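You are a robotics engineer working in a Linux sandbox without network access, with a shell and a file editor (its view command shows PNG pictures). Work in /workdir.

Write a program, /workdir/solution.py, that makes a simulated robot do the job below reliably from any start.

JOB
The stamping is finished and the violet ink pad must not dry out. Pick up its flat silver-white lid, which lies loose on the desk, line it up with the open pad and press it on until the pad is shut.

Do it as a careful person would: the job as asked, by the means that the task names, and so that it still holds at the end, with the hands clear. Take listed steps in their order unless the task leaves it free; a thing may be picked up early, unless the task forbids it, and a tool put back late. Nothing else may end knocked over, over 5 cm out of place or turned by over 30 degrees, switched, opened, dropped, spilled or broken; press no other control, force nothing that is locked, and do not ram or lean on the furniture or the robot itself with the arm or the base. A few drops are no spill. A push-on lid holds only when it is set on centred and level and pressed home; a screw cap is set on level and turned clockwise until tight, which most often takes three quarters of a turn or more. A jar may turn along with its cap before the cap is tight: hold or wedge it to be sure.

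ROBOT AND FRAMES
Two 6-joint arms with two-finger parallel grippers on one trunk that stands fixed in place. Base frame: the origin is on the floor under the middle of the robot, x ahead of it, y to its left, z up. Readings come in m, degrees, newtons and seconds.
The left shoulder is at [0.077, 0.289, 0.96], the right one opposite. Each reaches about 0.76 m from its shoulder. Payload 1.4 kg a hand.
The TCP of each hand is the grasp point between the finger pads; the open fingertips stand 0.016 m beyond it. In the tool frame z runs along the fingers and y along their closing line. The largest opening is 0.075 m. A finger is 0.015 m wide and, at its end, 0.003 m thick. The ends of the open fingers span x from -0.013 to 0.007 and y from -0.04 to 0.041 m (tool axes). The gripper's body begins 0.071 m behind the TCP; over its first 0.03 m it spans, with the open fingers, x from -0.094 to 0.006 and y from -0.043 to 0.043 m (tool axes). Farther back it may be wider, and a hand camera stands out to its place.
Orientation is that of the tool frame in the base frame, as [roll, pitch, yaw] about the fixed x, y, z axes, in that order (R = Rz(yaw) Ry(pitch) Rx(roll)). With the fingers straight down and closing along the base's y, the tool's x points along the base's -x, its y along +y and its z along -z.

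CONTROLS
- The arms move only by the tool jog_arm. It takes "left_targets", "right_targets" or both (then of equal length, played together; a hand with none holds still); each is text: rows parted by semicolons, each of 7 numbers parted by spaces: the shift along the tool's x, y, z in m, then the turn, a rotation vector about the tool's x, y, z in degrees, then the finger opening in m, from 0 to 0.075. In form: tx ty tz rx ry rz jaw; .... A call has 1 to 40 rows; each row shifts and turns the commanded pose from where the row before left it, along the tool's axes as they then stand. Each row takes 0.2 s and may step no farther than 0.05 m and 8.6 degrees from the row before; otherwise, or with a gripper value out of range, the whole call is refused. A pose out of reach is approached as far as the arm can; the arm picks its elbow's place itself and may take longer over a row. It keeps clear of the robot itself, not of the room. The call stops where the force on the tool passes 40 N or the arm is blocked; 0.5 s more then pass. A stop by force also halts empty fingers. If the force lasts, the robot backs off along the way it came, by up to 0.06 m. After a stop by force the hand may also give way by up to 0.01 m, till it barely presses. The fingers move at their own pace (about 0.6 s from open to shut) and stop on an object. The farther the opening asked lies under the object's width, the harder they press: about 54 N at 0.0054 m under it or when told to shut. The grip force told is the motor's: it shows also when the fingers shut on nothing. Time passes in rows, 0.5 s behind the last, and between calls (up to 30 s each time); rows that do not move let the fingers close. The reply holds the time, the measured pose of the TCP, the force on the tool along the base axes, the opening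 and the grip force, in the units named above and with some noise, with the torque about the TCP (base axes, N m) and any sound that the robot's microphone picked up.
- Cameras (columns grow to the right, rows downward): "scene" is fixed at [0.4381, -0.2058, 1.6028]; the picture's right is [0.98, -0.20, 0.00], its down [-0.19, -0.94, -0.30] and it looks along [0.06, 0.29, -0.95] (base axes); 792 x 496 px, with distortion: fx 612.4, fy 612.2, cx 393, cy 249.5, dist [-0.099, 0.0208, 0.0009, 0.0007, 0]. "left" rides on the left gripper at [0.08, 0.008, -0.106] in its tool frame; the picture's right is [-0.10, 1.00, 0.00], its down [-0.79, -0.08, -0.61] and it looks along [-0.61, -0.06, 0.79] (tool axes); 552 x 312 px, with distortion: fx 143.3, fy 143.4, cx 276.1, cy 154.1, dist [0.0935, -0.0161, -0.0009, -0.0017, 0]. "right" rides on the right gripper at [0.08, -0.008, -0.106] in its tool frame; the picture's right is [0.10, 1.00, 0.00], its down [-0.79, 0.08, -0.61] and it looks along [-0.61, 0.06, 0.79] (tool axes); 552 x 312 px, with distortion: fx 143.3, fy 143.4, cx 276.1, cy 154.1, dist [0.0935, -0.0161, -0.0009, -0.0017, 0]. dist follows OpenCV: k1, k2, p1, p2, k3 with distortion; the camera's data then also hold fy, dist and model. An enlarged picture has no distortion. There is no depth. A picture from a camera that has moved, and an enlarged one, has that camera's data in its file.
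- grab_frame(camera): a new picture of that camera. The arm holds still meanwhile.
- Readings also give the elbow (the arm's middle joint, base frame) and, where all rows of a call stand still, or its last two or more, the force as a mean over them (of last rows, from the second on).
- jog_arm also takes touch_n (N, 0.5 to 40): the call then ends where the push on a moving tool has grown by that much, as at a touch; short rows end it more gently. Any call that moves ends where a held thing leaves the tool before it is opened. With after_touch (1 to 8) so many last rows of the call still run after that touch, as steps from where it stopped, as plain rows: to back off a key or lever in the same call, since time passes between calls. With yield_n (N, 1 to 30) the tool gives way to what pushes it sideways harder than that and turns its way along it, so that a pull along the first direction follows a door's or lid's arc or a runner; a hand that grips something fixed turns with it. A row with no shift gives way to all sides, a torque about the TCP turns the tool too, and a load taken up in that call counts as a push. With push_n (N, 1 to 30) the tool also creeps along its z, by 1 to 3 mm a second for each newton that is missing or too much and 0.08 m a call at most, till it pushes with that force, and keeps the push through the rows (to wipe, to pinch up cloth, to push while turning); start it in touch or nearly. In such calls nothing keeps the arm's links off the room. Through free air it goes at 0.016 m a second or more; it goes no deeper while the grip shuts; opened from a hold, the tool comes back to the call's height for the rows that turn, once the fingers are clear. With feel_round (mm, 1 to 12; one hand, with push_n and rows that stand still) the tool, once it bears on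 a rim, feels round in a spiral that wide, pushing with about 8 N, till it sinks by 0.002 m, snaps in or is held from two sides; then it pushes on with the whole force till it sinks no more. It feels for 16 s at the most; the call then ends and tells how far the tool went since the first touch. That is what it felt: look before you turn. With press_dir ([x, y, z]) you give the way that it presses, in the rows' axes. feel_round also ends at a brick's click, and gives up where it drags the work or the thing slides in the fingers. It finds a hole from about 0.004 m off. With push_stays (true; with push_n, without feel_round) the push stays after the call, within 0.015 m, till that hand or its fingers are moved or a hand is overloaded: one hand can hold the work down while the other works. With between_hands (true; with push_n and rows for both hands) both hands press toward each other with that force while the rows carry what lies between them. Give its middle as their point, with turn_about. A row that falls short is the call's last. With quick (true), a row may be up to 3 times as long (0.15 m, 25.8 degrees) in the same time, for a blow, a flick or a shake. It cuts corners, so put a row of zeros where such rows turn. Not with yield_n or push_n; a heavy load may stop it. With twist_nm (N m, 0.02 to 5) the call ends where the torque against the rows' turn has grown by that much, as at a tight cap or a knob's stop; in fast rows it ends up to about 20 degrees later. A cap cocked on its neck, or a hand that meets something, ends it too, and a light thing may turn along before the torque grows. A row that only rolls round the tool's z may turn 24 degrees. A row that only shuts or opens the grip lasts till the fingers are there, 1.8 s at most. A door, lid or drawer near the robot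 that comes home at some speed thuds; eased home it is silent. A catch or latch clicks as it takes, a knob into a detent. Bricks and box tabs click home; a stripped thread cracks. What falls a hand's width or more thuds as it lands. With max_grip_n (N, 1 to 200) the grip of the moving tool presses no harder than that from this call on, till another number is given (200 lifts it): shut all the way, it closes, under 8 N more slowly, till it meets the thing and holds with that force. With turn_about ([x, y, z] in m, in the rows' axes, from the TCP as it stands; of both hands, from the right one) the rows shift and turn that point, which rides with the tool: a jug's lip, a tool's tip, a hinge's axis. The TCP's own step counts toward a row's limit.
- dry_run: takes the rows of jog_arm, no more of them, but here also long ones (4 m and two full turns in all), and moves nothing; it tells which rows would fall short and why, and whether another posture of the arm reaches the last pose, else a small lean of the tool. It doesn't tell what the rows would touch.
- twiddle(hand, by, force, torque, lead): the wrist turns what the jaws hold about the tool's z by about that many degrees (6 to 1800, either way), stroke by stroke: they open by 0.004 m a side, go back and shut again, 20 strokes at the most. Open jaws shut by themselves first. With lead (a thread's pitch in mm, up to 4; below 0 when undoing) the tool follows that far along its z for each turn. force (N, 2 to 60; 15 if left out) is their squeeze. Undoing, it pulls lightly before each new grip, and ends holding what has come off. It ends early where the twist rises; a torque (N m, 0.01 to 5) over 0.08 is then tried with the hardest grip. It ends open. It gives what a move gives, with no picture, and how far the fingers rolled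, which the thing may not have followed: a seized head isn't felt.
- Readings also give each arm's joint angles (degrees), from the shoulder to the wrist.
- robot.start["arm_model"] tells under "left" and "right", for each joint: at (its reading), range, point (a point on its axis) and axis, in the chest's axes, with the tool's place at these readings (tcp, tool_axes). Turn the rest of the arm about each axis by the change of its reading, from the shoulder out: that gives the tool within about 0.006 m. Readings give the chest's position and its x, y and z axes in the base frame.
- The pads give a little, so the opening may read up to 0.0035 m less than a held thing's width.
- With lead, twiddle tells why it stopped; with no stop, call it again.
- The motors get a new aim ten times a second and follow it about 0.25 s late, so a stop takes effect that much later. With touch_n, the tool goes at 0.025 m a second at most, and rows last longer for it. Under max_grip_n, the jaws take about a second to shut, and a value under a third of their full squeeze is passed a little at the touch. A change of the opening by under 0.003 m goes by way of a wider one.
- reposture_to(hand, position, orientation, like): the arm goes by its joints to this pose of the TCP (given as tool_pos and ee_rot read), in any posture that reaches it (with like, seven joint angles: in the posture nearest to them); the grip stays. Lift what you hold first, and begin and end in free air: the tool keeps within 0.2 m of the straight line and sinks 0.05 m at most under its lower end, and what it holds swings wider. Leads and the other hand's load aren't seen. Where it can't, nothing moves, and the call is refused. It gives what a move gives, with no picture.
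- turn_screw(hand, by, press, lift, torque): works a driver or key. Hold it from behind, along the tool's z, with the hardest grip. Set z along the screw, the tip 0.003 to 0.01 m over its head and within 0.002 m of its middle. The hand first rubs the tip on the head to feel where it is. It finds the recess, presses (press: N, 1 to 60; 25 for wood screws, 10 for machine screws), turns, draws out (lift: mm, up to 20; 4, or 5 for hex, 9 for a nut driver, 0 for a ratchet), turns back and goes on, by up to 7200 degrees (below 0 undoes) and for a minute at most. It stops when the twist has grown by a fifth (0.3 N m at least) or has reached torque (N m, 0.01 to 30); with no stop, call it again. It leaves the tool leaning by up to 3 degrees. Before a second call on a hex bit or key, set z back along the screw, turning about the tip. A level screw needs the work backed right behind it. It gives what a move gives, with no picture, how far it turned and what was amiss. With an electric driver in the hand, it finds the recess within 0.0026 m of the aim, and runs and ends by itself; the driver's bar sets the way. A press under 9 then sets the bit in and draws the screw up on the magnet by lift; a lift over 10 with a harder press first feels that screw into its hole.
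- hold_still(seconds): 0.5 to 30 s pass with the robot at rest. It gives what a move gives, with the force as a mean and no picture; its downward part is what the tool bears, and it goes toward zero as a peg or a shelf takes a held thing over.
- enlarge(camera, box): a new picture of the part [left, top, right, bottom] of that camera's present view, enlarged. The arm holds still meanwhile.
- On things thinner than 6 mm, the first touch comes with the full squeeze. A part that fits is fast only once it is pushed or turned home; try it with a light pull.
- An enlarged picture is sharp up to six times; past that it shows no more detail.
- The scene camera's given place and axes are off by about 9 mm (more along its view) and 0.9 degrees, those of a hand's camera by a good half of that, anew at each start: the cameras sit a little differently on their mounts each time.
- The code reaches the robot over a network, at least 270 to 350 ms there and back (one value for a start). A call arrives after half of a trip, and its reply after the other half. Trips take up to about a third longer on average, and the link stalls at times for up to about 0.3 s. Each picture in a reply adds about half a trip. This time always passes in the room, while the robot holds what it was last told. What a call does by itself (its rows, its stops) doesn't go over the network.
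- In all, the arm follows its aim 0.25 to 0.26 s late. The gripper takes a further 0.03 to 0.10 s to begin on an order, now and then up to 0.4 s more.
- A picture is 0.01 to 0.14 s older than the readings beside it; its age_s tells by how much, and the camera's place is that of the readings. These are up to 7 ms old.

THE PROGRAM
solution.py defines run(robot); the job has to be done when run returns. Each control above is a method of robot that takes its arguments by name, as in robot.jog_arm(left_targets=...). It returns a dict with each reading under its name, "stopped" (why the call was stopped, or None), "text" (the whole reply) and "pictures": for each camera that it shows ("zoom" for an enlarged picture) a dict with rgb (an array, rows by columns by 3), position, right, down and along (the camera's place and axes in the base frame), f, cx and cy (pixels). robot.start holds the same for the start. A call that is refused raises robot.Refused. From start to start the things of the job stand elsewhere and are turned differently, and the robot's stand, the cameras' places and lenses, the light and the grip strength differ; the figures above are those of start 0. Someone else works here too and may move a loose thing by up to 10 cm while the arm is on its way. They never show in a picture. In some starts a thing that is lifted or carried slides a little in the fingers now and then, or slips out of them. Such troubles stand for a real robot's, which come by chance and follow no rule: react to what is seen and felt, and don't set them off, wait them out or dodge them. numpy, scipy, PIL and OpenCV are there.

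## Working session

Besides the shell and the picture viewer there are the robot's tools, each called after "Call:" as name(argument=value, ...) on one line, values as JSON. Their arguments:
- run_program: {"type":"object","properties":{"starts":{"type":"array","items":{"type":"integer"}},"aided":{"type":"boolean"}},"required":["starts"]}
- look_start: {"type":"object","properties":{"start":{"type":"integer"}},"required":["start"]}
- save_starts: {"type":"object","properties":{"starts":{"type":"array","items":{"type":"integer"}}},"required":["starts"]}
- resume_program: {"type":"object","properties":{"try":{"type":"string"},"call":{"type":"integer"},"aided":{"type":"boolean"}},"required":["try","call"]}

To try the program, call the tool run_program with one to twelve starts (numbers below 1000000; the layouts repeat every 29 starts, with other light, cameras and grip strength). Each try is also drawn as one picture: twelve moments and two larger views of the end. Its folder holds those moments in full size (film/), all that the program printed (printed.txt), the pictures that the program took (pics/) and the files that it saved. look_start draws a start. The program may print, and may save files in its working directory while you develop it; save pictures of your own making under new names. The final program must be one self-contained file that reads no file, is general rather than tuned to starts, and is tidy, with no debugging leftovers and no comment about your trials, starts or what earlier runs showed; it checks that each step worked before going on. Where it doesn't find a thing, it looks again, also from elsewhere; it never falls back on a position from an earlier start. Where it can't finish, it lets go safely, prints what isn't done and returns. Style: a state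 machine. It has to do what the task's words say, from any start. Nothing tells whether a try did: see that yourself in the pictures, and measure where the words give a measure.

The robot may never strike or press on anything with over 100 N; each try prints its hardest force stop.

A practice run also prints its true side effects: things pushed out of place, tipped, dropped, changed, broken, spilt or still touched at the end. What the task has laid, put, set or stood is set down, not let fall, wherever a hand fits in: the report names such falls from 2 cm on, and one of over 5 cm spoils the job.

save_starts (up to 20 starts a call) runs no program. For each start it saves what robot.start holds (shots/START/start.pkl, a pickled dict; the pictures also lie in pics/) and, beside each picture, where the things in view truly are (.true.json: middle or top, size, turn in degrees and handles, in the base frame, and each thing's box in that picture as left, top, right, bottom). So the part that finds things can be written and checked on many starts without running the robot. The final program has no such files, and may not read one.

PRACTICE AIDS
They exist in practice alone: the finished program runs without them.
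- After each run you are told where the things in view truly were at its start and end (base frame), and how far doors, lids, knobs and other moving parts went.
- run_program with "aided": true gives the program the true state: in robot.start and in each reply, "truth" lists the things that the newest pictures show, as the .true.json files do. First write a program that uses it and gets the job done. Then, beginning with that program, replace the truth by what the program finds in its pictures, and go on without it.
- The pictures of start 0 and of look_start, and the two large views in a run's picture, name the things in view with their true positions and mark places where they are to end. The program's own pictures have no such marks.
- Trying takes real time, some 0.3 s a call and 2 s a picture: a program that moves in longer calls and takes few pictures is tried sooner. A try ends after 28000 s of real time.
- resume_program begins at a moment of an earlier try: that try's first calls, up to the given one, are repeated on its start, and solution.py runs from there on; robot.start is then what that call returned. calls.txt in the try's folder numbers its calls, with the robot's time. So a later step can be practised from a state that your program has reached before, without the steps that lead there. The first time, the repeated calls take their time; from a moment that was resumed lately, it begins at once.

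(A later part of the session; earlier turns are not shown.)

Call:
run_program(starts=[148,149,150,151,152,153,154,155,156,157,158,159], aided=true)

```text
start 148: the program ran to its end; ended at 108 s after 55 calls; force stops 0; side effects: none; picture: runs/051_start148/film.png
truly, at the start (base frame, m): violet ink pad middle [0.377, -0.003, 0.766], turned -90.0 degrees; teal smile stamp middle [0.503, -0.123, 0.782], turned -90.0 degrees; lid of the violet ink pad middle [0.48, 0.08, 0.766], turned -90.0 degrees; pink wink stamp middle [0.538, -0.115, 0.782], turned -50.0 degrees; half stamped sheet middle [0.523, -0.241, 0.76], its own corners [[0.363, -0.155, 0.76], [0.389, -0.364, 0.76], [0.684, -0.327, 0.76], [0.658, -0.119, 0.761]], 100% lying open; cream heart stamp middle [0.571, -0.109, 0.782], turned -100.0 degrees
truly, at the end (base frame, m): violet ink pad middle [0.378, -0.004, 0.766], turned -90.0 degrees; lid of the violet ink pad middle [0.378, -0.007, 0.77], turned -90.0 degrees; half stamped sheet middle [0.523, -0.241, 0.76], its own corners [[0.363, -0.155, 0.76], [0.389, -0.364, 0.76], [0.684, -0.327, 0.76], [0.658, -0.119, 0.761]], 100% lying open; teal smile stamp middle [0.503, -0.123, 0.782], turned -90.0 degrees; cover of the teal stamp middle [0.503, -0.123, 0.763], turned -90.0 degrees; pink wink stamp middle [0.538, -0.115, 0.782], turned -50.0 degrees; cover of the pink stamp middle [0.538, -0.115, 0.763], turned -50.0 degrees
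The pad is shut.
SP (shut left t30 a-5 h-0 s0.46) AG CAS <snap> release withdraw t=108

start 149: the program ran to its end; ended at 183 s after 92 calls; force stops 0; side effects: none; picture: runs/051_start149/film.png
truly, at the start (base frame, m): violet ink pad middle [0.54, -0.07, 0.766], turned 158.0 degrees; teal smile stamp middle [0.503, -0.173, 0.782], turned -90.0 degrees; cover of the teal stamp middle [0.503, -0.173, 0.763], turned -90.0 degrees; pink wink stamp middle [0.538, -0.165, 0.782], turned -50.0 degrees; lid of the violet ink pad middle [0.48, 0.03, 0.766], turned -90.0 degrees; cover of the pink stamp middle [0.538, -0.165, 0.763], turned -50.0 degrees; cream heart stamp middle [0.571, -0.159, 0.782], turned -100.0 degrees; half stamped sheet middle [0.523, -0.291, 0.76], its own corners [[0.363, -0.205, 0.76], [0.389, -0.414, 0.76], [0.684, -0.377, 0.76], [0.658, -0.169, 0.761]], 100% lying open; cover of the cream stamp middle [0.571, -0.159, 0.763], turned -100.0 degrees
truly, at the end (base frame, m): violet ink pad middle [0.622, -0.087, 0.766], turned 150.0 degrees; teal smile stamp middle [0.503, -0.173, 0.782], turned -90.0 degrees; cover of the teal stamp middle [0.503, -0.173, 0.763], turned -90.0 degrees; half stamped sheet middle [0.523, -0.291, 0.76], its own corners [[0.363, -0.205, 0.76], [0.389, -0.414, 0.76], [0.684, -0.377, 0.76], [0.658, -0.169, 0.761]], 100% lying open; pink wink stamp middle [0.538, -0.165, 0.782], turned -50.0 degrees; cover of the pink stamp middle [0.538, -0.165, 0.763], turned -50.0 degrees; cream heart stamp middle [0.571, -0.159, 0.782], turned -100.0 degrees
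The pad is shut.
SP (shut right t30 a-5 h68 s0.44) AG carry put_back SP (shut right t36 a-30 h62 s-0.08) AG CAS <snap> release withdraw t=183

start 150: the program ran to its end; ended at 123 s after 62 calls; force stops 0; side effects: none; picture: runs/051_start150/film.png
truly, at the start (base frame, m): violet ink pad middle [0.607, -0.078, 0.766], turned 94.0 degrees; lid of the violet ink pad middle [0.53, 0.03, 0.766], turned -90.0 degrees; teal smile stamp middle [0.553, -0.173, 0.782], turned -90.0 degrees; cover of the teal stamp middle [0.553, -0.173, 0.763], turned -90.0 degrees; pink wink stamp middle [0.588, -0.165, 0.782], turned -50.0 degrees; cover of the pink stamp middle [0.588, -0.165, 0.763], turned -50.0 degrees; cream heart stamp middle [0.621, -0.159, 0.782], turned -100.0 degrees; half stamped sheet middle [0.573, -0.291, 0.76], its own corners [[0.413, -0.205, 0.76], [0.439, -0.414, 0.76], [0.734, -0.377, 0.76], [0.708, -0.169, 0.761]], 100% lying open; cover of the cream stamp middle [0.621, -0.159, 0.763], turned -100.0 degrees
truly, at the end (base frame, m): violet ink pad middle [0.608, -0.076, 0.766], turned 95.0 degrees; teal smile stamp middle [0.553, -0.173, 0.782], turned -90.0 degrees; cover of the teal stamp middle [0.553, -0.173, 0.763], turned -90.0 degrees; half stamped sheet middle [0.573, -0.291, 0.76], its own corners [[0.413, -0.205, 0.76], [0.439, -0.414, 0.76], [0.734, -0.377, 0.76], [0.708, -0.169, 0.761]], 100% lying open
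The pad is shut.
SP (shut right t39 a-5 h5 s0.40) AG CAS <snap> release withdraw t=123

start 151: the program ran to its end; ended at 117 s after 60 calls; force stops 0; side effects: none; picture: runs/051_start151/film.png
truly, at the start (base frame, m): violet ink pad middle [0.57, -0.017, 0.766], turned -105.0 degrees; lid of the violet ink pad middle [0.53, 0.08, 0.766], turned -90.0 degrees; teal smile stamp middle [0.553, -0.123, 0.782], turned -90.0 degrees; pink wink stamp middle [0.588, -0.115, 0.782], turned -50.0 degrees; cream heart stamp middle [0.621, -0.109, 0.782], turned -100.0 degrees; half stamped sheet middle [0.573, -0.241, 0.76], its own corners [[0.413, -0.155, 0.76], [0.439, -0.364, 0.76], [0.734, -0.327, 0.76], [0.708, -0.119, 0.761]], 100% lying open
truly, at the end (base frame, m): violet ink pad middle [0.573, -0.017, 0.766], turned -105.0 degrees; half stamped sheet middle [0.573, -0.241, 0.76], its own corners [[0.413, -0.155, 0.76], [0.439, -0.364, 0.76], [0.734, -0.327, 0.76], [0.708, -0.119, 0.761]], 100% lying open; teal smile stamp middle [0.553, -0.123, 0.782], turned -90.0 degrees
The pad is shut.
SP (shut left t42 a-5 h-15 s0.37) AG CAS <snap> release withdraw t=117

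start 152: the program ran to its end; ended at 114 s after 57 calls; force stops 0; side effects: none; picture: runs/051_start152/film.png
truly, at the start (base frame, m): violet ink pad middle [0.418, -0.048, 0.766], turned 28.0 degrees; teal smile stamp middle [0.503, -0.123, 0.782], turned -90.0 degrees; cover of the teal stamp middle [0.503, -0.123, 0.763], turned -90.0 degrees; pink wink stamp middle [0.538, -0.115, 0.782], turned -50.0 degrees; cover of the pink stamp middle [0.538, -0.115, 0.763], turned -50.0 degrees; lid of the violet ink pad middle [0.48, 0.08, 0.766], turned -90.0 degrees; cream heart stamp middle [0.571, -0.109, 0.782], turned -100.0 degrees; half stamped sheet middle [0.523, -0.241, 0.76], its own corners [[0.363, -0.155, 0.76], [0.389, -0.364, 0.76], [0.684, -0.327, 0.76], [0.658, -0.119, 0.761]], 100% lying open; cover of the cream stamp middle [0.571, -0.109, 0.763], turned -100.0 degrees
truly, at the end (base frame, m): violet ink pad middle [0.42, -0.052, 0.766], turned 28.0 degrees; lid of the violet ink pad middle [0.422, -0.051, 0.77], turned -151.0 degrees; half stamped sheet middle [0.523, -0.241, 0.76], its own corners [[0.363, -0.155, 0.76], [0.389, -0.364, 0.76], [0.684, -0.327, 0.76], [0.658, -0.119, 0.761]], 100% lying open; teal smile stamp middle [0.503, -0.123, 0.782], turned -90.0 degrees; cover of the teal stamp middle [0.503, -0.123, 0.763], turned -90.0 degrees; pink wink stamp middle [0.538, -0.115, 0.782], turned -50.0 degrees; cover of the pink stamp middle [0.538, -0.115, 0.763], turned -50.0 degrees
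The pad is shut.
SP (shut left t30 a-5 h-61 s0.44) AG CAS <snap> release withdraw t=114

start 153: the program ran to its end; ended at 99 s after 52 calls; force stops 0; side effects: none; picture: runs/051_start153/film.png
truly, at the start (base frame, m): violet ink pad middle [0.413, -0.049, 0.766], turned 60.0 degrees; teal smile stamp middle [0.503, -0.123, 0.782], turned -90.0 degrees; pink wink stamp middle [0.538, -0.115, 0.782], turned -50.0 degrees; lid of the violet ink pad middle [0.48, 0.08, 0.766], turned -90.0 degrees; cream heart stamp middle [0.571, -0.109, 0.782], turned -100.0 degrees; half stamped sheet middle [0.523, -0.241, 0.76], its own corners [[0.363, -0.155, 0.76], [0.389, -0.364, 0.76], [0.684, -0.327, 0.76], [0.658, -0.119, 0.761]], 100% lying open
truly, at the end (base frame, m): violet ink pad middle [0.415, -0.051, 0.766], turned 61.0 degrees; lid of the violet ink pad middle [0.416, -0.049, 0.77], turned -120.0 degrees; half stamped sheet middle [0.523, -0.241, 0.76], its own corners [[0.363, -0.155, 0.76], [0.389, -0.364, 0.76], [0.684, -0.327, 0.76], [0.658, -0.119, 0.761]], 100% lying open; teal smile stamp middle [0.503, -0.123, 0.782], turned -90.0 degrees; cover of the teal stamp middle [0.503, -0.123, 0.763], turned -90.0 degrees; pink wink stamp middle [0.538, -0.115, 0.782], turned -50.0 degrees; cover of the pink stamp middle [0.538, -0.115, 0.763], turned -50.0 degrees
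The pad is shut.
SP (shut left t30 a-5 h-29 s0.45) AG CAS <snap> release withdraw t=99

start 154: the program ran to its end; ended at 105 s after 54 calls; force stops 0; side effects: none; picture: runs/051_start154/film.png
truly, at the start (base frame, m): violet ink pad middle [0.491, 0.008, 0.766], turned 49.0 degrees; lid of the violet ink pad middle [0.53, 0.13, 0.766], turned -90.0 degrees; lid of the red ink pad middle [0.49, -0.73, 0.77], turned -86.0 degrees; red ink pad middle [0.49, -0.728, 0.766], turned -86.0 degrees; teal smile stamp middle [0.553, -0.073, 0.782], turned -90.0 degrees; pink wink stamp middle [0.588, -0.065, 0.782], turned -50.0 degrees; half stamped sheet middle [0.573, -0.191, 0.76], its own corners [[0.413, -0.105, 0.76], [0.439, -0.314, 0.76], [0.734, -0.277, 0.76], [0.708, -0.069, 0.761]], 100% lying open
truly, at the end (base frame, m): violet ink pad middle [0.495, 0.007, 0.766], turned 49.0 degrees; lid of the violet ink pad middle [0.496, 0.009, 0.77], turned -131.0 degrees
The pad is shut.
SP (shut left t30 a-5 h-41 s0.45) AG CAS <snap> release withdraw t=105

start 155: the program ran to its end; ended at 112 s after 58 calls; force stops 0; side effects: none; picture: runs/051_start155/film.png
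truly, at the start (base frame, m): violet ink pad middle [0.535, -0.032, 0.766], turned -85.0 degrees; teal smile stamp middle [0.503, -0.123, 0.782], turned -90.0 degrees; cover of the teal stamp middle [0.503, -0.123, 0.763], turned -90.0 degrees; pink wink stamp middle [0.538, -0.115, 0.782], turned -50.0 degrees; half stamped sheet middle [0.523, -0.241, 0.76], its own corners [[0.363, -0.155, 0.76], [0.389, -0.364, 0.76], [0.684, -0.327, 0.76], [0.658, -0.119, 0.761]], 100% lying open; cream heart stamp middle [0.571, -0.109, 0.782], turned -100.0 degrees; lid of the violet ink pad middle [0.48, 0.08, 0.766], turned -90.0 degrees
truly, at the end (base frame, m): violet ink pad middle [0.54, -0.032, 0.766], turned -85.0 degrees; half stamped sheet middle [0.523, -0.241, 0.76], its own corners [[0.363, -0.155, 0.76], [0.389, -0.364, 0.76], [0.684, -0.327, 0.76], [0.658, -0.119, 0.761]], 100% lying open; teal smile stamp middle [0.503, -0.123, 0.782], turned -90.0 degrees; cover of the teal stamp middle [0.503, -0.123, 0.763], turned -90.0 degrees; pink wink stamp middle [0.538, -0.115, 0.782], turned -50.0 degrees; cover of the pink stamp middle [0.538, -0.115, 0.763], turned -50.0 degrees
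The pad is shut.
SP (shut left t39 a-5 h5 s0.40) AG CAS <snap> release withdraw t=112

start 156: the program ran to its end; ended at 102 s after 52 calls; force stops 0; side effects: none; picture: runs/051_start156/film.png
truly, at the start (base frame, m): violet ink pad middle [0.504, -0.02, 0.766], turned 77.0 degrees; teal smile stamp middle [0.503, -0.123, 0.782], turned -90.0 degrees; lid of the violet ink pad middle [0.48, 0.08, 0.766], turned -90.0 degrees; pink wink stamp middle [0.538, -0.115, 0.782], turned -50.0 degrees; cream heart stamp middle [0.571, -0.109, 0.782], turned -100.0 degrees; half stamped sheet middle [0.523, -0.241, 0.76], its own corners [[0.363, -0.155, 0.76], [0.389, -0.364, 0.76], [0.684, -0.327, 0.76], [0.658, -0.119, 0.761]], 100% lying open
truly, at the end (base frame, m): violet ink pad middle [0.506, -0.021, 0.766], turned 76.0 degrees; half stamped sheet middle [0.523, -0.241, 0.76], its own corners [[0.363, -0.155, 0.76], [0.389, -0.364, 0.76], [0.684, -0.327, 0.76], [0.658, -0.119, 0.761]], 100% lying open; teal smile stamp middle [0.503, -0.123, 0.782], turned -90.0 degrees; cover of the teal stamp middle [0.503, -0.123, 0.763], turned -90.0 degrees; pink wink stamp middle [0.538, -0.115, 0.782], turned -50.0 degrees; cover of the pink stamp middle [0.538, -0.115, 0.763], turned -50.0 degrees
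The pad is shut.
SP (shut left t30 a-5 h-13 s0.46) AG CAS <snap> release withdraw t=102

start 157: the program ran to its end; ended at 243 s after 127 calls; force stops 0; side effects: none; picture: runs/051_start157/film.png
truly, at the start (base frame, m): violet ink pad middle [0.541, -0.01, 0.766], turned -107.0 degrees; lid of the violet ink pad middle [0.48, 0.08, 0.766], turned -90.0 degrees; teal smile stamp middle [0.503, -0.123, 0.782], turned -90.0 degrees; pink wink stamp middle [0.538, -0.115, 0.782], turned -50.0 degrees; cream heart stamp middle [0.571, -0.109, 0.782], turned -100.0 degrees; half stamped sheet middle [0.523, -0.241, 0.76], its own corners [[0.363, -0.155, 0.76], [0.389, -0.364, 0.76], [0.684, -0.327, 0.76], [0.658, -0.119, 0.761]], 100% lying open
truly, at the end (base frame, m): violet ink pad middle [0.542, -0.01, 0.766], turned -107.0 degrees; half stamped sheet middle [0.523, -0.241, 0.76], its own corners [[0.363, -0.155, 0.76], [0.389, -0.364, 0.76], [0.684, -0.327, 0.76], [0.658, -0.119, 0.761]], 100% lying open; teal smile stamp middle [0.503, -0.123, 0.782], turned -90.0 degrees; cover of the teal stamp middle [0.503, -0.123, 0.763], turned -90.0 degrees; pink wink stamp middle [0.538, -0.115, 0.782], turned -50.0 degrees; cover of the pink stamp middle [0.538, -0.115, 0.763], turned -50.0 degrees
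The pad is shut.
SP (shut left t33 a-5 h-17 s0.44) AG carry align <stop:stopped in row 9 (left hand): the held thing left the tool; > <stopped in row 9 (left hand): > recover SP (relay left t30 a-5 h-12 s0.46) AG put_back SP (shut left t33 a-5 h-16 s0.44) AG CAS <snap> release withdraw t=243

start 158: the program ran to its end; ended at 104 s after 53 calls; force stops 0; side effects: none; picture: runs/051_start158/film.png
truly, at the start (base frame, m): violet ink pad middle [0.473, -0.008, 0.766], turned -167.0 degrees; lid of the violet ink pad middle [0.53, 0.13, 0.766], turned -90.0 degrees; teal smile stamp middle [0.553, -0.073, 0.782], turned -90.0 degrees; cover of the teal stamp middle [0.553, -0.073, 0.763], turned -90.0 degrees; lid of the red ink pad middle [0.49, -0.73, 0.77], turned -86.0 degrees; red ink pad middle [0.49, -0.728, 0.766], turned -86.0 degrees; pink wink stamp middle [0.588, -0.065, 0.782], turned -50.0 degrees; cover of the pink stamp middle [0.588, -0.065, 0.763], turned -50.0 degrees; half stamped sheet middle [0.573, -0.191, 0.76], its own corners [[0.413, -0.105, 0.76], [0.439, -0.314, 0.76], [0.734, -0.277, 0.76], [0.708, -0.069, 0.761]], 100% lying open; cream heart stamp middle [0.621, -0.059, 0.782], turned -100.0 degrees
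truly, at the end (base frame, m): violet ink pad middle [0.478, -0.011, 0.766], turned -167.0 degrees; lid of the violet ink pad middle [0.476, -0.011, 0.77], turned -167.0 degrees
The pad is shut.
SP (shut left t30 a-5 h-77 s0.44) AG CAS <snap> release withdraw t=104

start 159: the program ran to its end; ended at 106 s after 54 calls; force stops 0; side effects: none; picture: runs/051_start159/film.png
truly, at the start (base frame, m): violet ink pad middle [0.539, -0.027, 0.766], turned -50.0 degrees; lid of the violet ink pad middle [0.48, 0.08, 0.766], turned -90.0 degrees; teal smile stamp middle [0.503, -0.123, 0.782], turned -90.0 degrees; cover of the teal stamp middle [0.503, -0.123, 0.763], turned -90.0 degrees; pink wink stamp middle [0.538, -0.115, 0.782], turned -50.0 degrees; cover of the pink stamp middle [0.538, -0.115, 0.763], turned -50.0 degrees; half stamped sheet middle [0.523, -0.241, 0.76], its own corners [[0.363, -0.155, 0.76], [0.389, -0.364, 0.76], [0.684, -0.327, 0.76], [0.658, -0.119, 0.761]], 100% lying open; cream heart stamp middle [0.571, -0.109, 0.782], turned -100.0 degrees; cover of the cream stamp middle [0.571, -0.109, 0.763], turned -100.0 degrees
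truly, at the end (base frame, m): violet ink pad middle [0.543, -0.028, 0.766], turned -50.0 degrees; half stamped sheet middle [0.523, -0.241, 0.76], its own corners [[0.363, -0.155, 0.76], [0.389, -0.364, 0.76], [0.684, -0.327, 0.76], [0.658, -0.119, 0.761]], 100% lying open; teal smile stamp middle [0.503, -0.123, 0.782], turned -90.0 degrees; cover of the teal stamp middle [0.503, -0.123, 0.763], turned -90.0 degrees; pink wink stamp middle [0.538, -0.115, 0.782], turned -50.0 degrees; cover of the pink stamp middle [0.538, -0.115, 0.763], turned -50.0 degrees
The pad is shut.
SP (shut right t30 a-18 h40 s0.38) AG CAS <snap> release withdraw t=106
```

Call:
run_program(starts=[160,161,162,163,164,165,166,167,168,169,170,171], aided=true)

```text
start 160: the program ran to its end; ended at 111 s after 55 calls; force stops 0; side effects: none; picture: runs/052_start160/film.png
truly, at the start (base frame, m): violet ink pad middle [0.436, -0.055, 0.766], turned -13.0 degrees; lid of the violet ink pad middle [0.48, 0.08, 0.766], turned -90.0 degrees; teal smile stamp middle [0.503, -0.123, 0.782], turned -90.0 degrees; cover of the teal stamp middle [0.503, -0.123, 0.763], turned -90.0 degrees; pink wink stamp middle [0.538, -0.115, 0.782], turned -50.0 degrees; cover of the pink stamp middle [0.538, -0.115, 0.763], turned -50.0 degrees; half stamped sheet middle [0.523, -0.241, 0.76], its own corners [[0.363, -0.155, 0.76], [0.389, -0.364, 0.76], [0.684, -0.327, 0.76], [0.658, -0.119, 0.761]], 100% lying open; cream heart stamp middle [0.571, -0.109, 0.782], turned -100.0 degrees; cover of the cream stamp middle [0.571, -0.109, 0.763], turned -100.0 degrees; lid of the red ink pad middle [0.44, -0.78, 0.77], turned -86.0 degrees; red ink pad middle [0.44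, -0.778, 0.766], turned -86.0 degrees
truly, at the end (base frame, m): violet ink pad middle [0.438, -0.058, 0.766], turned -13.0 degrees; lid of the violet ink pad middle [0.44, -0.059, 0.77], turned 167.0 degrees; half stamped sheet middle [0.523, -0.241, 0.76], its own corners [[0.363, -0.155, 0.76], [0.389, -0.364, 0.76], [0.684, -0.327, 0.76], [0.658, -0.119, 0.761]], 100% lying open; teal smile stamp middle [0.503, -0.123, 0.782], turned -90.0 degrees; cover of the teal stamp middle [0.503, -0.123, 0.763], turned -90.0 degrees; pink wink stamp middle [0.538, -0.115, 0.782], turned -50.0 degrees; cover of the pink stamp middle [0.538, -0.115, 0.763], turned -50.0 degrees
The pad is shut.
SP (shut left t36 a-5 h-104 s0.38) AG CAS <snap> release withdraw t=111

start 161: the program ran to its end; ended at 98 s after 53 calls; force stops 0; side effects: none; picture: runs/052_start161/film.png
truly, at the start (base frame, m): violet ink pad middle [0.493, 0.0, 0.766], turned 79.0 degrees; lid of the violet ink pad middle [0.53, 0.13, 0.766], turned -90.0 degrees; teal smile stamp middle [0.553, -0.073, 0.782], turned -90.0 degrees; cover of the teal stamp middle [0.553, -0.073, 0.763], turned -90.0 degrees; pink wink stamp middle [0.588, -0.065, 0.782], turned -50.0 degrees; cover of the pink stamp middle [0.588, -0.065, 0.763], turned -50.0 degrees; half stamped sheet middle [0.573, -0.191, 0.76], its own corners [[0.413, -0.105, 0.76], [0.439, -0.314, 0.76], [0.734, -0.277, 0.76], [0.708, -0.069, 0.761]], 100% lying open; cream heart stamp middle [0.621, -0.059, 0.782], turned -100.0 degrees; cover of the cream stamp middle [0.621, -0.059, 0.763], turned -100.0 degrees
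truly, at the end (base frame, m): violet ink pad middle [0.497, -0.003, 0.766], turned 78.0 degrees
The pad is shut.
SP (shut left t30 a-5 h-11 s0.46) AG CAS <snap> release withdraw t=98

start 162: the program ran to its end; ended at 164 s after 80 calls; force stops 0; side effects: none; picture: runs/052_start162/film.png
truly, at the start (base frame, m): violet ink pad middle [0.595, -0.026, 0.766], turned -88.0 degrees; teal smile stamp middle [0.503, -0.123, 0.782], turned -90.0 degrees; pink wink stamp middle [0.538, -0.115, 0.782], turned -50.0 degrees; half stamped sheet middle [0.523, -0.241, 0.76], its own corners [[0.363, -0.155, 0.76], [0.389, -0.364, 0.76], [0.684, -0.327, 0.76], [0.658, -0.119, 0.761]], 100% lying open; cream heart stamp middle [0.571, -0.109, 0.782], turned -100.0 degrees; lid of the violet ink pad middle [0.48, 0.08, 0.766], turned -90.0 degrees
truly, at the end (base frame, m): violet ink pad middle [0.6, -0.022, 0.766], turned -87.0 degrees; half stamped sheet middle [0.523, -0.241, 0.76], its own corners [[0.363, -0.155, 0.76], [0.389, -0.364, 0.76], [0.684, -0.327, 0.76], [0.658, -0.119, 0.761]], 100% lying open; teal smile stamp middle [0.503, -0.123, 0.782], turned -90.0 degrees; pink wink stamp middle [0.538, -0.115, 0.782], turned -50.0 degrees
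The pad is shut.
SP (shut right t36 a-5 h2 s0.41) AG CAS CAS <snap> release withdraw t=164

start 163: the program ran to its end; ended at 105 s after 54 calls; force stops 0; side effects: none; picture: runs/052_start163/film.png
truly, at the start (base frame, m): violet ink pad middle [0.437, -0.053, 0.766], turned 68.0 degrees; teal smile stamp middle [0.553, -0.123, 0.782], turned -90.0 degrees; lid of the violet ink pad middle [0.53, 0.08, 0.766], turned -90.0 degrees; pink wink stamp middle [0.588, -0.115, 0.782], turned -50.0 degrees; half stamped sheet middle [0.573, -0.241, 0.76], its own corners [[0.413, -0.155, 0.76], [0.439, -0.364, 0.76], [0.734, -0.327, 0.76], [0.708, -0.119, 0.761]], 100% lying open; cream heart stamp middle [0.621, -0.109, 0.782], turned -100.0 degrees
truly, at the end (base frame, m): violet ink pad middle [0.442, -0.058, 0.766], turned 67.0 degrees; lid of the violet ink pad middle [0.443, -0.056, 0.77], turned -113.0 degrees; half stamped sheet middle [0.573, -0.241, 0.76], its own corners [[0.413, -0.155, 0.76], [0.439, -0.364, 0.76], [0.734, -0.327, 0.76], [0.708, -0.119, 0.761]], 100% lying open; teal smile stamp middle [0.553, -0.123, 0.782], turned -90.0 degrees
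The pad is shut.
SP (shut left t30 a-5 h-23 s0.46) AG CAS <snap> release withdraw t=105

start 164: the program ran to its end; ended at 117 s after 59 calls; force stops 0; side effects: none; picture: runs/052_start164/film.png
truly, at the start (base frame, m): violet ink pad middle [0.442, -0.058, 0.766], turned -127.0 degrees; teal smile stamp middle [0.553, -0.123, 0.782], turned -90.0 degrees; lid of the violet ink pad middle [0.53, 0.08, 0.766], turned -90.0 degrees; cover of the teal stamp middle [0.553, -0.123, 0.763], turned -90.0 degrees; pink wink stamp middle [0.588, -0.115, 0.782], turned -50.0 degrees; cover of the pink stamp middle [0.588, -0.115, 0.763], turned -50.0 degrees; half stamped sheet middle [0.573, -0.241, 0.76], its own corners [[0.413, -0.155, 0.76], [0.439, -0.364, 0.76], [0.734, -0.327, 0.76], [0.708, -0.119, 0.761]], 100% lying open; cream heart stamp middle [0.621, -0.109, 0.782], turned -100.0 degrees; cover of the cream stamp middle [0.621, -0.109, 0.763], turned -100.0 degrees
truly, at the end (base frame, m): violet ink pad middle [0.444, -0.061, 0.766], turned -128.0 degrees; lid of the violet ink pad middle [0.442, -0.063, 0.77], turned -128.0 degrees; teal smile stamp middle [0.553, -0.123, 0.782], turned -90.0 degrees; half stamped sheet middle [0.573, -0.241, 0.76], its own corners [[0.413, -0.155, 0.76], [0.439, -0.364, 0.76], [0.734, -0.327, 0.76], [0.708, -0.119, 0.761]], 100% lying open
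The pad is shut.
SP (shut left t30 a-5 h-37 s0.45) AG CAS <snap> release withdraw t=116

start 165: the program ran to its end; ended at 103 s after 54 calls; force stops 0; side effects: none; picture: runs/052_start165/film.png
truly, at the start (base frame, m): violet ink pad middle [0.488, -0.058, 0.766], turned 83.0 degrees; teal smile stamp middle [0.553, -0.123, 0.782], turned -90.0 degrees; cover of the teal stamp middle [0.553, -0.123, 0.763], turned -90.0 degrees; pink wink stamp middle [0.588, -0.115, 0.782], turned -50.0 degrees; half stamped sheet middle [0.573, -0.241, 0.76], its own corners [[0.413, -0.155, 0.76], [0.439, -0.364, 0.76], [0.734, -0.327, 0.76], [0.708, -0.119, 0.761]], 100% lying open; cover of the pink stamp middle [0.588, -0.115, 0.763], turned -50.0 degrees; cream heart stamp middle [0.621, -0.109, 0.782], turned -100.0 degrees; cover of the cream stamp middle [0.621, -0.109, 0.763], turned -100.0 degrees; lid of the violet ink pad middle [0.53, 0.08, 0.766], turned -90.0 degrees
truly, at the end (base frame, m): violet ink pad middle [0.49, -0.06, 0.766], turned 82.0 degrees; lid of the violet ink pad middle [0.49, -0.058, 0.77], turned -98.0 degrees; teal smile stamp middle [0.553, -0.123, 0.782], turned -90.0 degrees; half stamped sheet middle [0.573, -0.241, 0.76], its own corners [[0.413, -0.155, 0.76], [0.439, -0.364, 0.76], [0.734, -0.327, 0.76], [0.708, -0.119, 0.761]], 100% lying open
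The pad is shut.
SP (shut left t33 a-5 h-7 s0.44) AG CAS <snap> release withdraw t=103

start 166: the program ran to its end; ended at 102 s after 53 calls; force stops 0; side effects: none; picture: runs/052_start166/film.png
truly, at the start (base frame, m): violet ink pad middle [0.554, -0.016, 0.766], turned -76.0 degrees; lid of the violet ink pad middle [0.53, 0.08, 0.766], turned -90.0 degrees; teal smile stamp middle [0.553, -0.123, 0.782], turned -90.0 degrees; cover of the teal stamp middle [0.553, -0.123, 0.763], turned -90.0 degrees; pink wink stamp middle [0.588, -0.115, 0.782], turned -50.0 degrees; cover of the pink stamp middle [0.588, -0.115, 0.763], turned -50.0 degrees; half stamped sheet middle [0.573, -0.241, 0.76], its own corners [[0.413, -0.155, 0.76], [0.439, -0.364, 0.76], [0.734, -0.327, 0.76], [0.708, -0.119, 0.761]], 100% lying open; cream heart stamp middle [0.621, -0.109, 0.782], turned -100.0 degrees; cover of the cream stamp middle [0.621, -0.109, 0.763], turned -100.0 degrees
truly, at the end (base frame, m): violet ink pad middle [0.559, -0.018, 0.766], turned -76.0 degrees; half stamped sheet middle [0.573, -0.241, 0.76], its own corners [[0.413, -0.155, 0.76], [0.439, -0.364, 0.76], [0.734, -0.327, 0.76], [0.708, -0.119, 0.761]], 100% lying open; teal smile stamp middle [0.553, -0.123, 0.782], turned -90.0 degrees
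The pad is shut.
SP (shut left t42 a-18 h14 s0.30) AG CAS <snap> release withdraw t=102

start 167: the program ran to its end; ended at 112 s after 59 calls; force stops 0; side effects: none; picture: runs/052_start167/film.png
truly, at the start (base frame, m): violet ink pad middle [0.572, -0.029, 0.766], turned 100.0 degrees; lid of the violet ink pad middle [0.58, 0.08, 0.766], turned -90.0 degrees; teal smile stamp middle [0.603, -0.123, 0.782], turned -90.0 degrees; pink wink stamp middle [0.638, -0.115, 0.782], turned -50.0 degrees; half stamped sheet middle [0.623, -0.241, 0.76], its own corners [[0.463, -0.155, 0.76], [0.489, -0.364, 0.76], [0.784, -0.327, 0.76], [0.758, -0.119, 0.761]], 100% lying open; cream heart stamp middle [0.671, -0.109, 0.782], turned -100.0 degrees
truly, at the end (base frame, m): violet ink pad middle [0.576, -0.03, 0.766], turned 99.0 degrees
The pad is shut.
SP (shut left t42 a-18 h10 s0.27) approach plan (shut left t42 a-30 h10 s0.02) AG CAS <snap> release withdraw t=112

start 168: the program ran to its end; ended at 163 s after 85 calls; force stops 0; side effects: none; picture: runs/052_start168/film.png
truly, at the start (base frame, m): violet ink pad middle [0.431, -0.07, 0.766], turned -173.0 degrees; lid of the violet ink pad middle [0.53, 0.03, 0.766], turned -90.0 degrees; teal smile stamp middle [0.553, -0.173, 0.782], turned -90.0 degrees; pink wink stamp middle [0.588, -0.165, 0.782], turned -50.0 degrees; cream heart stamp middle [0.621, -0.159, 0.782], turned -100.0 degrees; half stamped sheet middle [0.573, -0.291, 0.76], its own corners [[0.413, -0.205, 0.76], [0.439, -0.414, 0.76], [0.734, -0.377, 0.76], [0.708, -0.169, 0.761]], 100% lying open
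truly, at the end (base frame, m): violet ink pad middle [0.433, -0.075, 0.766], turned -171.0 degrees; lid of the violet ink pad middle [0.43, -0.075, 0.77], turned -172.0 degrees; teal smile stamp middle [0.553, -0.173, 0.782], turned -90.0 degrees; cover of the teal stamp middle [0.553, -0.173, 0.763], turned -90.0 degrees; half stamped sheet middle [0.573, -0.291, 0.76], its own corners [[0.413, -0.205, 0.76], [0.439, -0.414, 0.76], [0.734, -0.377, 0.76], [0.708, -0.169, 0.761]], 100% lying open
The pad is shut.
SP (shut left t33 a-5 h-83 s0.41) approach <the pad has been moved> recover SP (shut left t33 a-5 h-83 s0.41) AG CAS <snap> release withdraw t=163

start 169: the program ran to its end; ended at 106 s after 55 calls; force stops 0; side effects: none; picture: runs/052_start169/film.png
truly, at the start (base frame, m): violet ink pad middle [0.506, -0.087, 0.766], turned -156.0 degrees; teal smile stamp middle [0.603, -0.173, 0.782], turned -90.0 degrees; pink wink stamp middle [0.638, -0.165, 0.782], turned -50.0 degrees; lid of the violet ink pad middle [0.58, 0.03, 0.766], turned -90.0 degrees; half stamped sheet middle [0.623, -0.291, 0.76], its own corners [[0.463, -0.205, 0.76], [0.489, -0.414, 0.76], [0.784, -0.377, 0.76], [0.758, -0.169, 0.761]], 100% lying open; cream heart stamp middle [0.671, -0.159, 0.782], turned -100.0 degrees
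truly, at the end (base frame, m): violet ink pad middle [0.508, -0.091, 0.766], turned -155.0 degrees; lid of the violet ink pad middle [0.506, -0.092, 0.77], turned -155.0 degrees
The pad is shut.
SP (shut left t36 a-5 h-65 s0.40) AG CAS <snap> release withdraw t=106

start 170: the program ran to its end; ended at 102 s after 53 calls; force stops 0; side effects: none; picture: runs/052_start170/film.png
truly, at the start (base frame, m): violet ink pad middle [0.539, -0.027, 0.766], turned -117.0 degrees; lid of the violet ink pad middle [0.53, 0.08, 0.766], turned -90.0 degrees; teal smile stamp middle [0.553, -0.123, 0.782], turned -90.0 degrees; pink wink stamp middle [0.588, -0.115, 0.782], turned -50.0 degrees; half stamped sheet middle [0.573, -0.241, 0.76], its own corners [[0.413, -0.155, 0.76], [0.439, -0.364, 0.76], [0.734, -0.327, 0.76], [0.708, -0.119, 0.761]], 100% lying open; cream heart stamp middle [0.621, -0.109, 0.782], turned -100.0 degrees
truly, at the end (base frame, m): violet ink pad middle [0.541, -0.027, 0.766], turned -118.0 degrees; half stamped sheet middle [0.573, -0.241, 0.76], its own corners [[0.413, -0.155, 0.76], [0.439, -0.364, 0.76], [0.734, -0.327, 0.76], [0.708, -0.119, 0.761]], 100% lying open; teal smile stamp middle [0.553, -0.123, 0.782], turned -90.0 degrees
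The pad is shut.
SP (shut left t36 a-5 h-27 s0.41) AG CAS <snap> release withdraw t=102

start 171: the program ran to its end; ended at 107 s after 55 calls; force stops 0; side effects: none; picture: runs/052_start171/film.png
truly, at the start (base frame, m): violet ink pad middle [0.451, 0.022, 0.766], turned 99.0 degrees; lid of the violet ink pad middle [0.53, 0.13, 0.766], turned -90.0 degrees; teal smile stamp middle [0.553, -0.073, 0.782], turned -90.0 degrees; cover of the teal stamp middle [0.553, -0.073, 0.763], turned -90.0 degrees; pink wink stamp middle [0.588, -0.065, 0.782], turned -50.0 degrees; cover of the pink stamp middle [0.588, -0.065, 0.763], turned -50.0 degrees; half stamped sheet middle [0.573, -0.191, 0.76], its own corners [[0.413, -0.105, 0.76], [0.439, -0.314, 0.76], [0.734, -0.277, 0.76], [0.708, -0.069, 0.761]], 100% lying open; cream heart stamp middle [0.621, -0.059, 0.782], turned -100.0 degrees; cover of the cream stamp middle [0.621, -0.059, 0.763], turned -100.0 degrees
truly, at the end (base frame, m): violet ink pad middle [0.455, 0.02, 0.766], turned 98.0 degrees; lid of the violet ink pad middle [0.455, 0.023, 0.77], turned -82.0 degrees
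The pad is shut.
SP (shut left t30 a-5 h10 s0.46) AG CAS <snap> release withdraw t=107
```

```bash
cd /workdir; grep -v trail runs/051_start157/log.txt | cut -c1-190 | sed -n 14,50p
```

```text
   8 lid [480.1 83.0 753.9 -1.2 2.7 1.5] s0.80 n242 tip [-8.3 -2.0 34.9 32.9] vio(541 -10 766 y-17 t0) lid(480 80 766 y0 t0)
   9 lid [481.1 82.9 754.1 -1.3 2.2 1.4] s0.79 n242 tip [-4.2 -1.2 11.2 32.7] vio(541 -10 766 y-17 t0) lid(480 80 766 y0 t0)
   10 lid [481.4 82.9 754.6 -1.3 2.2 1.4] s0.79 n242 tip [-5.2 0.3 9.3 32.8] vio(541 -10 766 y-17 t0) lid(480 80 766 y0 t0)
   11 lid [481.4 82.9 754.2 -1.4 2.1 1.4] s0.78 n242 tip [-4.8 -0.8 8.6 32.9] vio(541 -10 766 y-17 t0) lid(480 80 766 y0 t0)
   FINGERS gap 58.5 room 73 F [0.0 0.0 0.0]
   12 lid [481.0 82.3 754.8 -1.1 2.3 1.7] s0.80 n216 tip [-4.6 -0.2 8.0 33.0] 
   13 lid [473.6 86.2 784.3 -0.2 3.7 1.6] s0.78 n216 tip [-4.6 -0.2 8.0 32.9] 
CARRY t=60
   14 lid [552.1 -10.2 803.3 -2.4 1.5 -15.4] s0.83 n217 tip [-4.7 -0.1 8.0 32.9] 
   15 pad [538.1 -11.2 757.0 -2.1 1.9 -15.9] s0.87 n56 WALL [11.6 2.6 46.5 -0.3 -0.5 0.5] T[11.1 3.6 47.0 1.0] 
ALIGN t=69
   16 lid [534.2 -8.4 787.3 -1.7 2.6 -15.7] s0.82 n214 tip [-4.7 -0.1 8.0 32.9] 
   16 pad [539.9 -8.5 755.9 -2.1 1.9 -15.6] s0.84 n37 WALL [-6.6 -2.4 31.7 0.4 0.7 -0.1] T[-7.1 -2.0 31.0 1.0] 
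   STOPPED stopped in row 9 (left hand): the held thing left the tool; the commanded pose is now the measured one
   UPSET stopped in row 9 (left hand): the held thing left the tool; the commanded pose is now the measured one
RECOVER t=77
   FINGERS gap 74.9 room 40 F [0.0 0.0 0.0]
SURVEY t=80
   17 lid [528.0 11.5 744.0 -3.6 -2.7 -12.5] s0.74 n267 tip [-370.5 153.1 262.6 -2.1] vio(541 -10 766 y-17 t0)
   18 pad [547.6 -1.4 745.1 -0.6 0.5 -16.8] s0.85 n55  vio(541 -10 766 y-17 t0)
PLAN t=86
   PLAN relay left t30 a-5 h-12 s0.46
APPROACH t=86
   19 lid [519.2 0.7 763.2 -5.8 -4.0 -11.6] s0.83 n242 tip [-25.2 -6.0 75.4 26.1] vio(541 -10 766 y-17 t0) lid(521 0 775 y-14 t8)
   20 lid [519.3 0.7 763.3 -6.0 -4.0 -11.7] s0.83 n242 tip [-25.3 -6.3 75.3 26.1] vio(541 -10 766 y-17 t0) lid(521 0 775 y-14 t8)
GRASP t=102
   21 lid [521.9 1.9 764.2 -6.1 -4.0 -11.7] s0.81 n242 tip [-0.6 -6.9 59.4 30.7] vio(541 -10 766 y-17 t0) lid(521 0 775 y-14 t8)
   22 lid [522.1 2.1 763.2 -6.5 -3.7 -12.1] s0.78 n242 tip [-0.6 -4.4 34.8 30.5] vio(541 -10 766 y-17 t0) lid(521 0 775 y-14 t8)
   23 lid [522.8 2.8 763.6 -6.2 -3.9 -11.7] s0.80 n242 tip [-5.5 0.1 10.3 29.6] vio(541 -10 766 y-17 t0) lid(521 0 775 y-14 t8)
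   24 lid [523.1 3.1 763.6 -6.2 -3.9 -11.7] s0.80 n241 tip [-5.4 -1.8 9.1 30.1] vio(541 -10 766 y-17 t0) lid(521 0 775 y-14 t8)
   FINGERS gap 58.5 room 58 F [0.0 0.0 0.0]
   25 lid [523.1 1.7 763.8 -6.0 -4.1 -11.4] s0.82 n219 tip [-5.6 -0.0 9.1 29.9] 
   26 lid [517.1 6.2 793.0 -5.3 -2.1 -11.5] s0.81 n219 tip [-5.5 -0.0 9.0 30.0] 
PUT_BACK t=129
   FINGERS gap 74.9 room 72 F [0.0 0.0 0.0]
SURVEY t=140
   27 lid [495.0 121.7 741.4 -1.2 0.0 -2.2] s0.92 n214 tip [-307.2 119.6 242.6 0.5] vio(538 -8 766 y-16 t0) lid(488 111 766 y-2 t0)
```

```bash
cd /workdir && grep -v trail runs/052_start168/log.txt | cut -c1-190 | sed -n 1,30p; grep -h TRIAL runs/05[12]*/log.txt | cut -c1-260
```

```text
SURVEY t=0
   1 lid [538.2 2.8 751.0 -0.3 0.8 0.1] s0.83 n241  vio(431 -70 766 y-83 t0)
   2 pad [438.0 -97.2 751.2 0.5 -0.9 -83.2] s0.80 n98  vio(431 -70 766 y-83 t0)
PLAN t=5
   PLAN shut left t33 a-5 h-83 s0.41
APPROACH t=5
   CAL True [-5.8 -0.5 5.2 -0.1 -0.1 0.0]
   3 pad [425.7 -42.5 759.8 0.1 0.3 -59.6] s0.09 n66  vio(431 -70 766 y-83 t0) lid(530 30 766 y0 t0)
   4 pad [414.5 -15.7 790.2 -0.2 -1.1 -55.2] s0.09 n60  vio(431 -70 766 y-83 t0) lid(530 30 766 y0 t0)
   5 pad [420.9 -40.9 765.0 -0.0 -0.3 -59.5] s0.10 n67  vio(431 -70 766 y-83 t0) lid(530 30 766 y0 t0)
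   6 pad [407.7 -28.9 775.8 -0.0 -0.7 -55.6] s0.08 n62  vio(431 -70 766 y-83 t0) lid(530 30 766 y0 t0)
   7 pad [422.5 -46.0 755.9 -1.9 2.5 -83.2] s0.76 n98  vio(431 -70 766 y-83 t0) lid(530 30 766 y0 t0)
   UPSET the pad has been moved
RECOVER t=31
   FINGERS gap 75.1 room 8 F [0.0 0.0 0.0]
SURVEY t=37
   8 lid [538.6 2.8 750.2 -0.4 0.7 0.1] s0.84 n241 tip [-346.6 253.8 229.0 1.3] vio(431 -70 766 y-83 t0)
   9 pad [438.1 -97.2 751.1 0.3 -0.9 -83.2] s0.81 n98  vio(431 -70 766 y-83 t0)
PLAN t=42
   PLAN shut left t33 a-5 h-83 s0.41
APPROACH t=42
   10 pad [411.6 -13.6 785.9 -0.4 -1.0 -59.7] s0.09 n41  vio(431 -70 766 y-83 t0) lid(530 30 766 y0 t0)
   11 pad [422.9 -42.1 759.7 0.2 0.2 -59.9] s0.09 n66  vio(431 -70 766 y-83 t0) lid(530 30 766 y0 t0)
   12 pad [421.9 -46.6 757.0 0.0 0.0 -59.3] s0.11 n67  vio(431 -70 766 y-83 t0) lid(530 30 766 y0 t0)
   13 pad [413.0 -17.2 777.9 -0.1 -0.2 -53.5] s0.08 n55  vio(431 -70 766 y-83 t0) lid(530 30 766 y0 t0)
   14 pad [422.4 -46.0 755.8 -1.6 2.5 -83.3] s0.75 n98  vio(431 -70 766 y-83 t0) lid(530 30 766 y0 t0)
   15 pad [422.2 -45.7 756.2 -3.5 3.2 -83.3] s0.84 n98  vio(431 -70 766 y-83 t0) lid(530 30 766 y0 t0)
   16 lid [526.0 45.9 741.9 2.9 5.8 0.1] s0.83 n242 tip [-42.3 9.8 89.9 39.3] vio(431 -70 766 y-83 t0) lid(530 30 766 y0 t0)
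   17 lid [525.9 45.7 741.6 2.8 6.2 0.1] s0.81 n242 tip [-42.9 9.9 89.9 39.7] vio(431 -70 766 y-83 t0) lid(530 30 766 y0 t0)
GRASP t=77
TRIAL tip7.8 | hov[-6.8 -0.3 17.5 0.0 -2.4 0.3] T[-9.0 0.3 19.0 3.0] F0 p0 | lev[2.9 -2.0 2.5 -0.3] T[0.0 -0.7 5.0 1.0] F0 p1 | SNAP[2.6 -1.7 1.4 0.1] T[0.0 -0.7 4.0 0.0] F0 p1
TRIAL tip8.5 | hov[-7.2 -0.1 17.9 -0.0 -2.2 -0.1] T[-9.5 0.4 19.0 3.0] F0 p0 | lev[2.4 -2.5 4.6 -0.6] T[-0.1 -0.1 5.0 1.0] F0 p2 | SNAP[2.1 -1.9 3.5 -0.5] T[-0.1 -0.1 3.0 1.0] F0 p2
TRIAL tip7.7 | hov[-7.9 0.0 17.8 -0.1 -2.5 0.3] T[-9.8 0.4 19.0 2.0] F0 p0 | lev[3.3 1.6 5.5 -1.4] T[0.3 0.7 5.0 1.0] F0 p1 | SNAP[3.5 1.3 4.1 -1.0] T[0.2 -0.3 4.0 0.0] F0 p2
TRIAL tip8.3 | hov[-5.2 0.5 19.0 0.1 -2.7 -0.3] T[-7.0 1.5 20.0 3.0] F0 p0 | lev[4.8 -1.5 4.8 -1.3] T[-0.2 -0.9 6.0 1.0] F0 p4 | SNAP[3.7 -1.0 3.2 -1.0] T[-0.2 -0.9 4.0 0.0] F0 p3
TRIAL tip8.1 | hov[-7.4 0.1 16.5 0.1 -2.3 -0.0] T[-8.0 -0.3 18.0 2.0] F0 p0 | lev[5.7 1.7 5.1 -1.3] T[0.5 0.8 5.0 1.0] F0 p4 | SNAP[5.4 1.7 3.9 -0.7] T[0.1 -0.1 4.0 0.0] F0 p4
TRIAL tip7.5 | hov[-7.4 0.0 17.3 0.1 -2.5 0.1] T[-8.2 -0.1 18.0 3.0] F0 p0 | lev[3.1 -0.9 4.8 -1.2] T[0.4 -0.9 6.0 1.0] F0 p3 | SNAP[2.9 -0.8 3.5 -0.6] T[-0.1 -0.1 4.0 0.0] F0 p3
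TRIAL tip7.5 | hov[-7.7 -0.0 17.2 -0.1 -2.4 0.1] T[-7.4 3.2 17.0 2.0] F0 p0 | lev[3.3 -1.0 6.3 -1.4] T[0.3 1.9 7.0 1.0] F0 p5 | SNAP[2.1 -1.5 3.4 -0.5] T[-0.6 -0.1 4.0 0.0] F0 p4
TRIAL tip7.7 | hov[-8.2 0.5 17.2 0.2 -2.3 0.1] T[-9.1 1.1 18.0 2.0] F0 p0 | lev[5.3 -2.2 4.9 -0.9] T[-0.2 0.3 5.0 1.0] F0 p5 | SNAP[4.5 -2.1 3.2 -0.2] T[-0.2 0.3 4.0 0.0] F0 p5
TRIAL tip8.2 | hov[-7.6 -0.0 17.8 0.2 -2.4 -0.0] T[-8.7 -0.2 19.0 3.0] F0 p0 | lev[2.9 -0.9 4.7 -0.8] T[-0.4 -0.4 5.0 1.0] F0 p2 | SNAP[2.6 -1.2 3.3 -0.4] T[0.5 -0.1 4.0 0.0] F0 p1
TRIAL tip7.9 | hov[-7.7 0.2 16.8 -0.0 -2.3 0.0] T[-8.7 -0.2 18.0 2.0] F0 p0 | lev[5.3 -0.9 5.4 -1.3] T[-0.1 -0.9 6.0 1.0] F0 p4 | SNAP[5.0 0.0 3.9 -0.9] T[0.6 0.4 4.0 1.0] F0 p4
TRIAL tip7.2 | hov[-6.5 0.2 17.9 -0.2 -2.7 0.3] T[-6.5 0.7 18.0 3.0] F0 p0 | lev[3.7 3.7 5.2 -0.9] T[-0.4 0.4 5.0 1.0] F0 p6 | SNAP[3.8 3.7 4.2 -0.5] T[-0.4 0.4 4.0 0.0] F0 p6
TRIAL tip8.4 | hov[-8.3 -0.2 16.7 0.2 -2.5 -0.1] T[-8.1 -2.7 16.0 2.0] F0 p0 | lev[4.4 -0.7 6.7 -1.4] T[-0.3 -2.7 8.0 1.0] F0 p5 | SNAP[2.3 0.0 3.6 -0.6] T[0.2 -0.5 4.0 0.0] F0 p4
TRIAL tip8.1 | hov[-7.5 -0.4 16.7 0.1 -2.2 0.2] T[-7.7 0.0 17.0 2.0] F0 p0 | lev[3.2 2.2 4.8 -0.6] T[0.3 0.8 5.0 1.0] F0 p4 | SNAP[3.1 1.9 4.0 -0.2] T[0.5 -0.1 4.0 0.0] F0 p4
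TRIAL tip7.7 | hov[-7.9 0.5 17.4 0.1 -2.3 -0.0] T[-8.6 0.1 18.0 2.0] F0 p0 | lev[5.1 -2.3 5.0 -1.2] T[0.6 -0.1 6.0 1.0] F0 p5 | SNAP[4.6 -2.3 3.3 -0.6] T[0.6 -0.1 4.0 0.0] F0 p5
TRIAL tip8.0 | hov[-8.6 -0.5 16.0 -0.1 -2.7 -0.1] T[-8.1 0.6 15.0 3.0] F0 p0 | lev[5.0 2.5 7.4 -1.7] T[-1.0 2.3 8.0 1.0] F0 p6 | fail[4.0 1.9 5.9 -1.1] T[-0.0 1.3 7.0 1.0] F0 p5 | fail[4.9 1.0 5.3 -1.4] T[-0.1 0.3 6.0 2.0] F0 p7
TRIAL tip7.8 | hov[-7.3 -0.9 18.1 0.0 -2.2 0.1] T[-6.1 0.5 17.0 2.0] F0 p0 | lev[3.1 1.6 5.3 -1.2] T[-0.2 -0.7 5.0 1.0] F0 p6 | SNAP[2.3 1.1 3.8 -0.6] T[-0.1 0.3 4.0 0.0] F0 p5
TRIAL tip8.1 | hov[-7.3 0.1 17.4 0.0 -2.2 -0.1] T[-8.0 -1.2 18.0 3.0] F0 p0 | lev[6.1 -2.7 5.7 -0.9] T[-1.3 -1.8 7.0 1.0] F0 p8 | fail[6.5 -2.7 5.4 -0.8] T[0.1 -0.1 7.0 1.0] F0 p8 | SNAP[5.6 -3.5 2.5 -0.9] T[0.1 -0.1 4.0 0.0] F0 p7
TRIAL tip7.9 | hov[-6.4 0.3 17.5 -0.1 -2.4 -0.1] T[-8.2 -0.1 18.0 2.0] F0 p0 | lev[4.7 -0.3 4.5 -1.3] T[-0.3 -0.5 6.0 1.0] F0 p4 | SNAP[4.6 -1.1 2.9 -0.7] T[-0.3 -0.5 4.0 0.0] F0 p4
TRIAL tip7.9 | hov[-8.5 0.0 16.8 0.1 -2.4 -0.2] T[-9.3 -0.4 17.0 3.0] F0 p0 | lev[3.0 -2.6 4.5 -0.6] T[0.7 -0.2 5.0 1.0] F0 p3 | SNAP[1.8 -2.8 3.3 -0.3] T[-0.3 -0.3 4.0 0.0] F0 p3
TRIAL tip8.5 | hov[-7.3 -0.7 17.5 -0.1 -2.3 -0.3] T[-6.8 -0.1 18.0 2.0] F0 p0 | lev[3.0 -3.2 4.3 -0.6] T[0.2 -0.9 5.0 1.0] F0 p4 | SNAP[2.9 -4.1 3.2 -0.4] T[-0.5 0.4 4.0 0.0] F0 p5
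TRIAL tip8.6 | hov[-6.9 0.4 18.4 -0.1 -2.7 -0.1] T[-7.7 0.1 19.0 3.0] F0 p0 | lev[4.3 -2.7 4.4 -1.0] T[0.3 -0.3 5.0 1.0] F0 p4 | SNAP[4.1 -2.4 3.8 -0.8] T[-0.5 0.8 4.0 1.0] F0 p5
TRIAL tip7.7 | hov[-7.2 -0.3 16.3 0.0 -2.3 -0.0] T[-9.4 -0.6 18.0 2.0] F0 p0 | lev[5.9 2.9 7.3 -1.3] T[-1.4 -0.5 8.0 1.0] F0 p6 | fail[6.2 2.3 5.6 -1.2] T[-2.4 -0.4 6.0 3.0] F0 p6 | SNAP[8.1 2.5 3.8 -1.5] T[-0.5 -0.7 4.0 0.0] F0 p5
TRIAL tip7.5 | hov[-7.7 0.1 16.7 0.1 -2.6 0.0] T[-8.8 -0.3 18.0 3.0] F0 p0 | lev[5.5 2.3 5.0 -1.3] T[-0.3 -0.8 6.0 1.0] F0 p5 | SNAP[5.0 2.3 3.4 -0.6] T[0.1 0.1 4.0 0.0] F0 p5
TRIAL tip7.3 | hov[-6.7 -0.2 17.8 -0.0 -2.5 -0.1] T[-7.6 -0.4 18.0 3.0] F0 p0 | lev[4.2 -1.0 6.7 -1.4] T[-0.4 1.0 8.0 2.0] F0 p4 | SNAP[1.9 -0.3 3.4 -0.6] T[0.1 0.1 4.0 0.0] F0 p2
TRIAL tip8.2 | hov[-8.9 0.1 17.2 0.3 -2.4 0.1] T[-8.9 -0.9 18.0 3.0] F0 p0 | lev[4.0 -2.5 4.8 -0.7] T[0.3 -0.3 5.0 1.0] F0 p4 | SNAP[3.4 -2.0 3.8 -0.2] T[0.4 0.7 4.0 1.0] F0 p4
```

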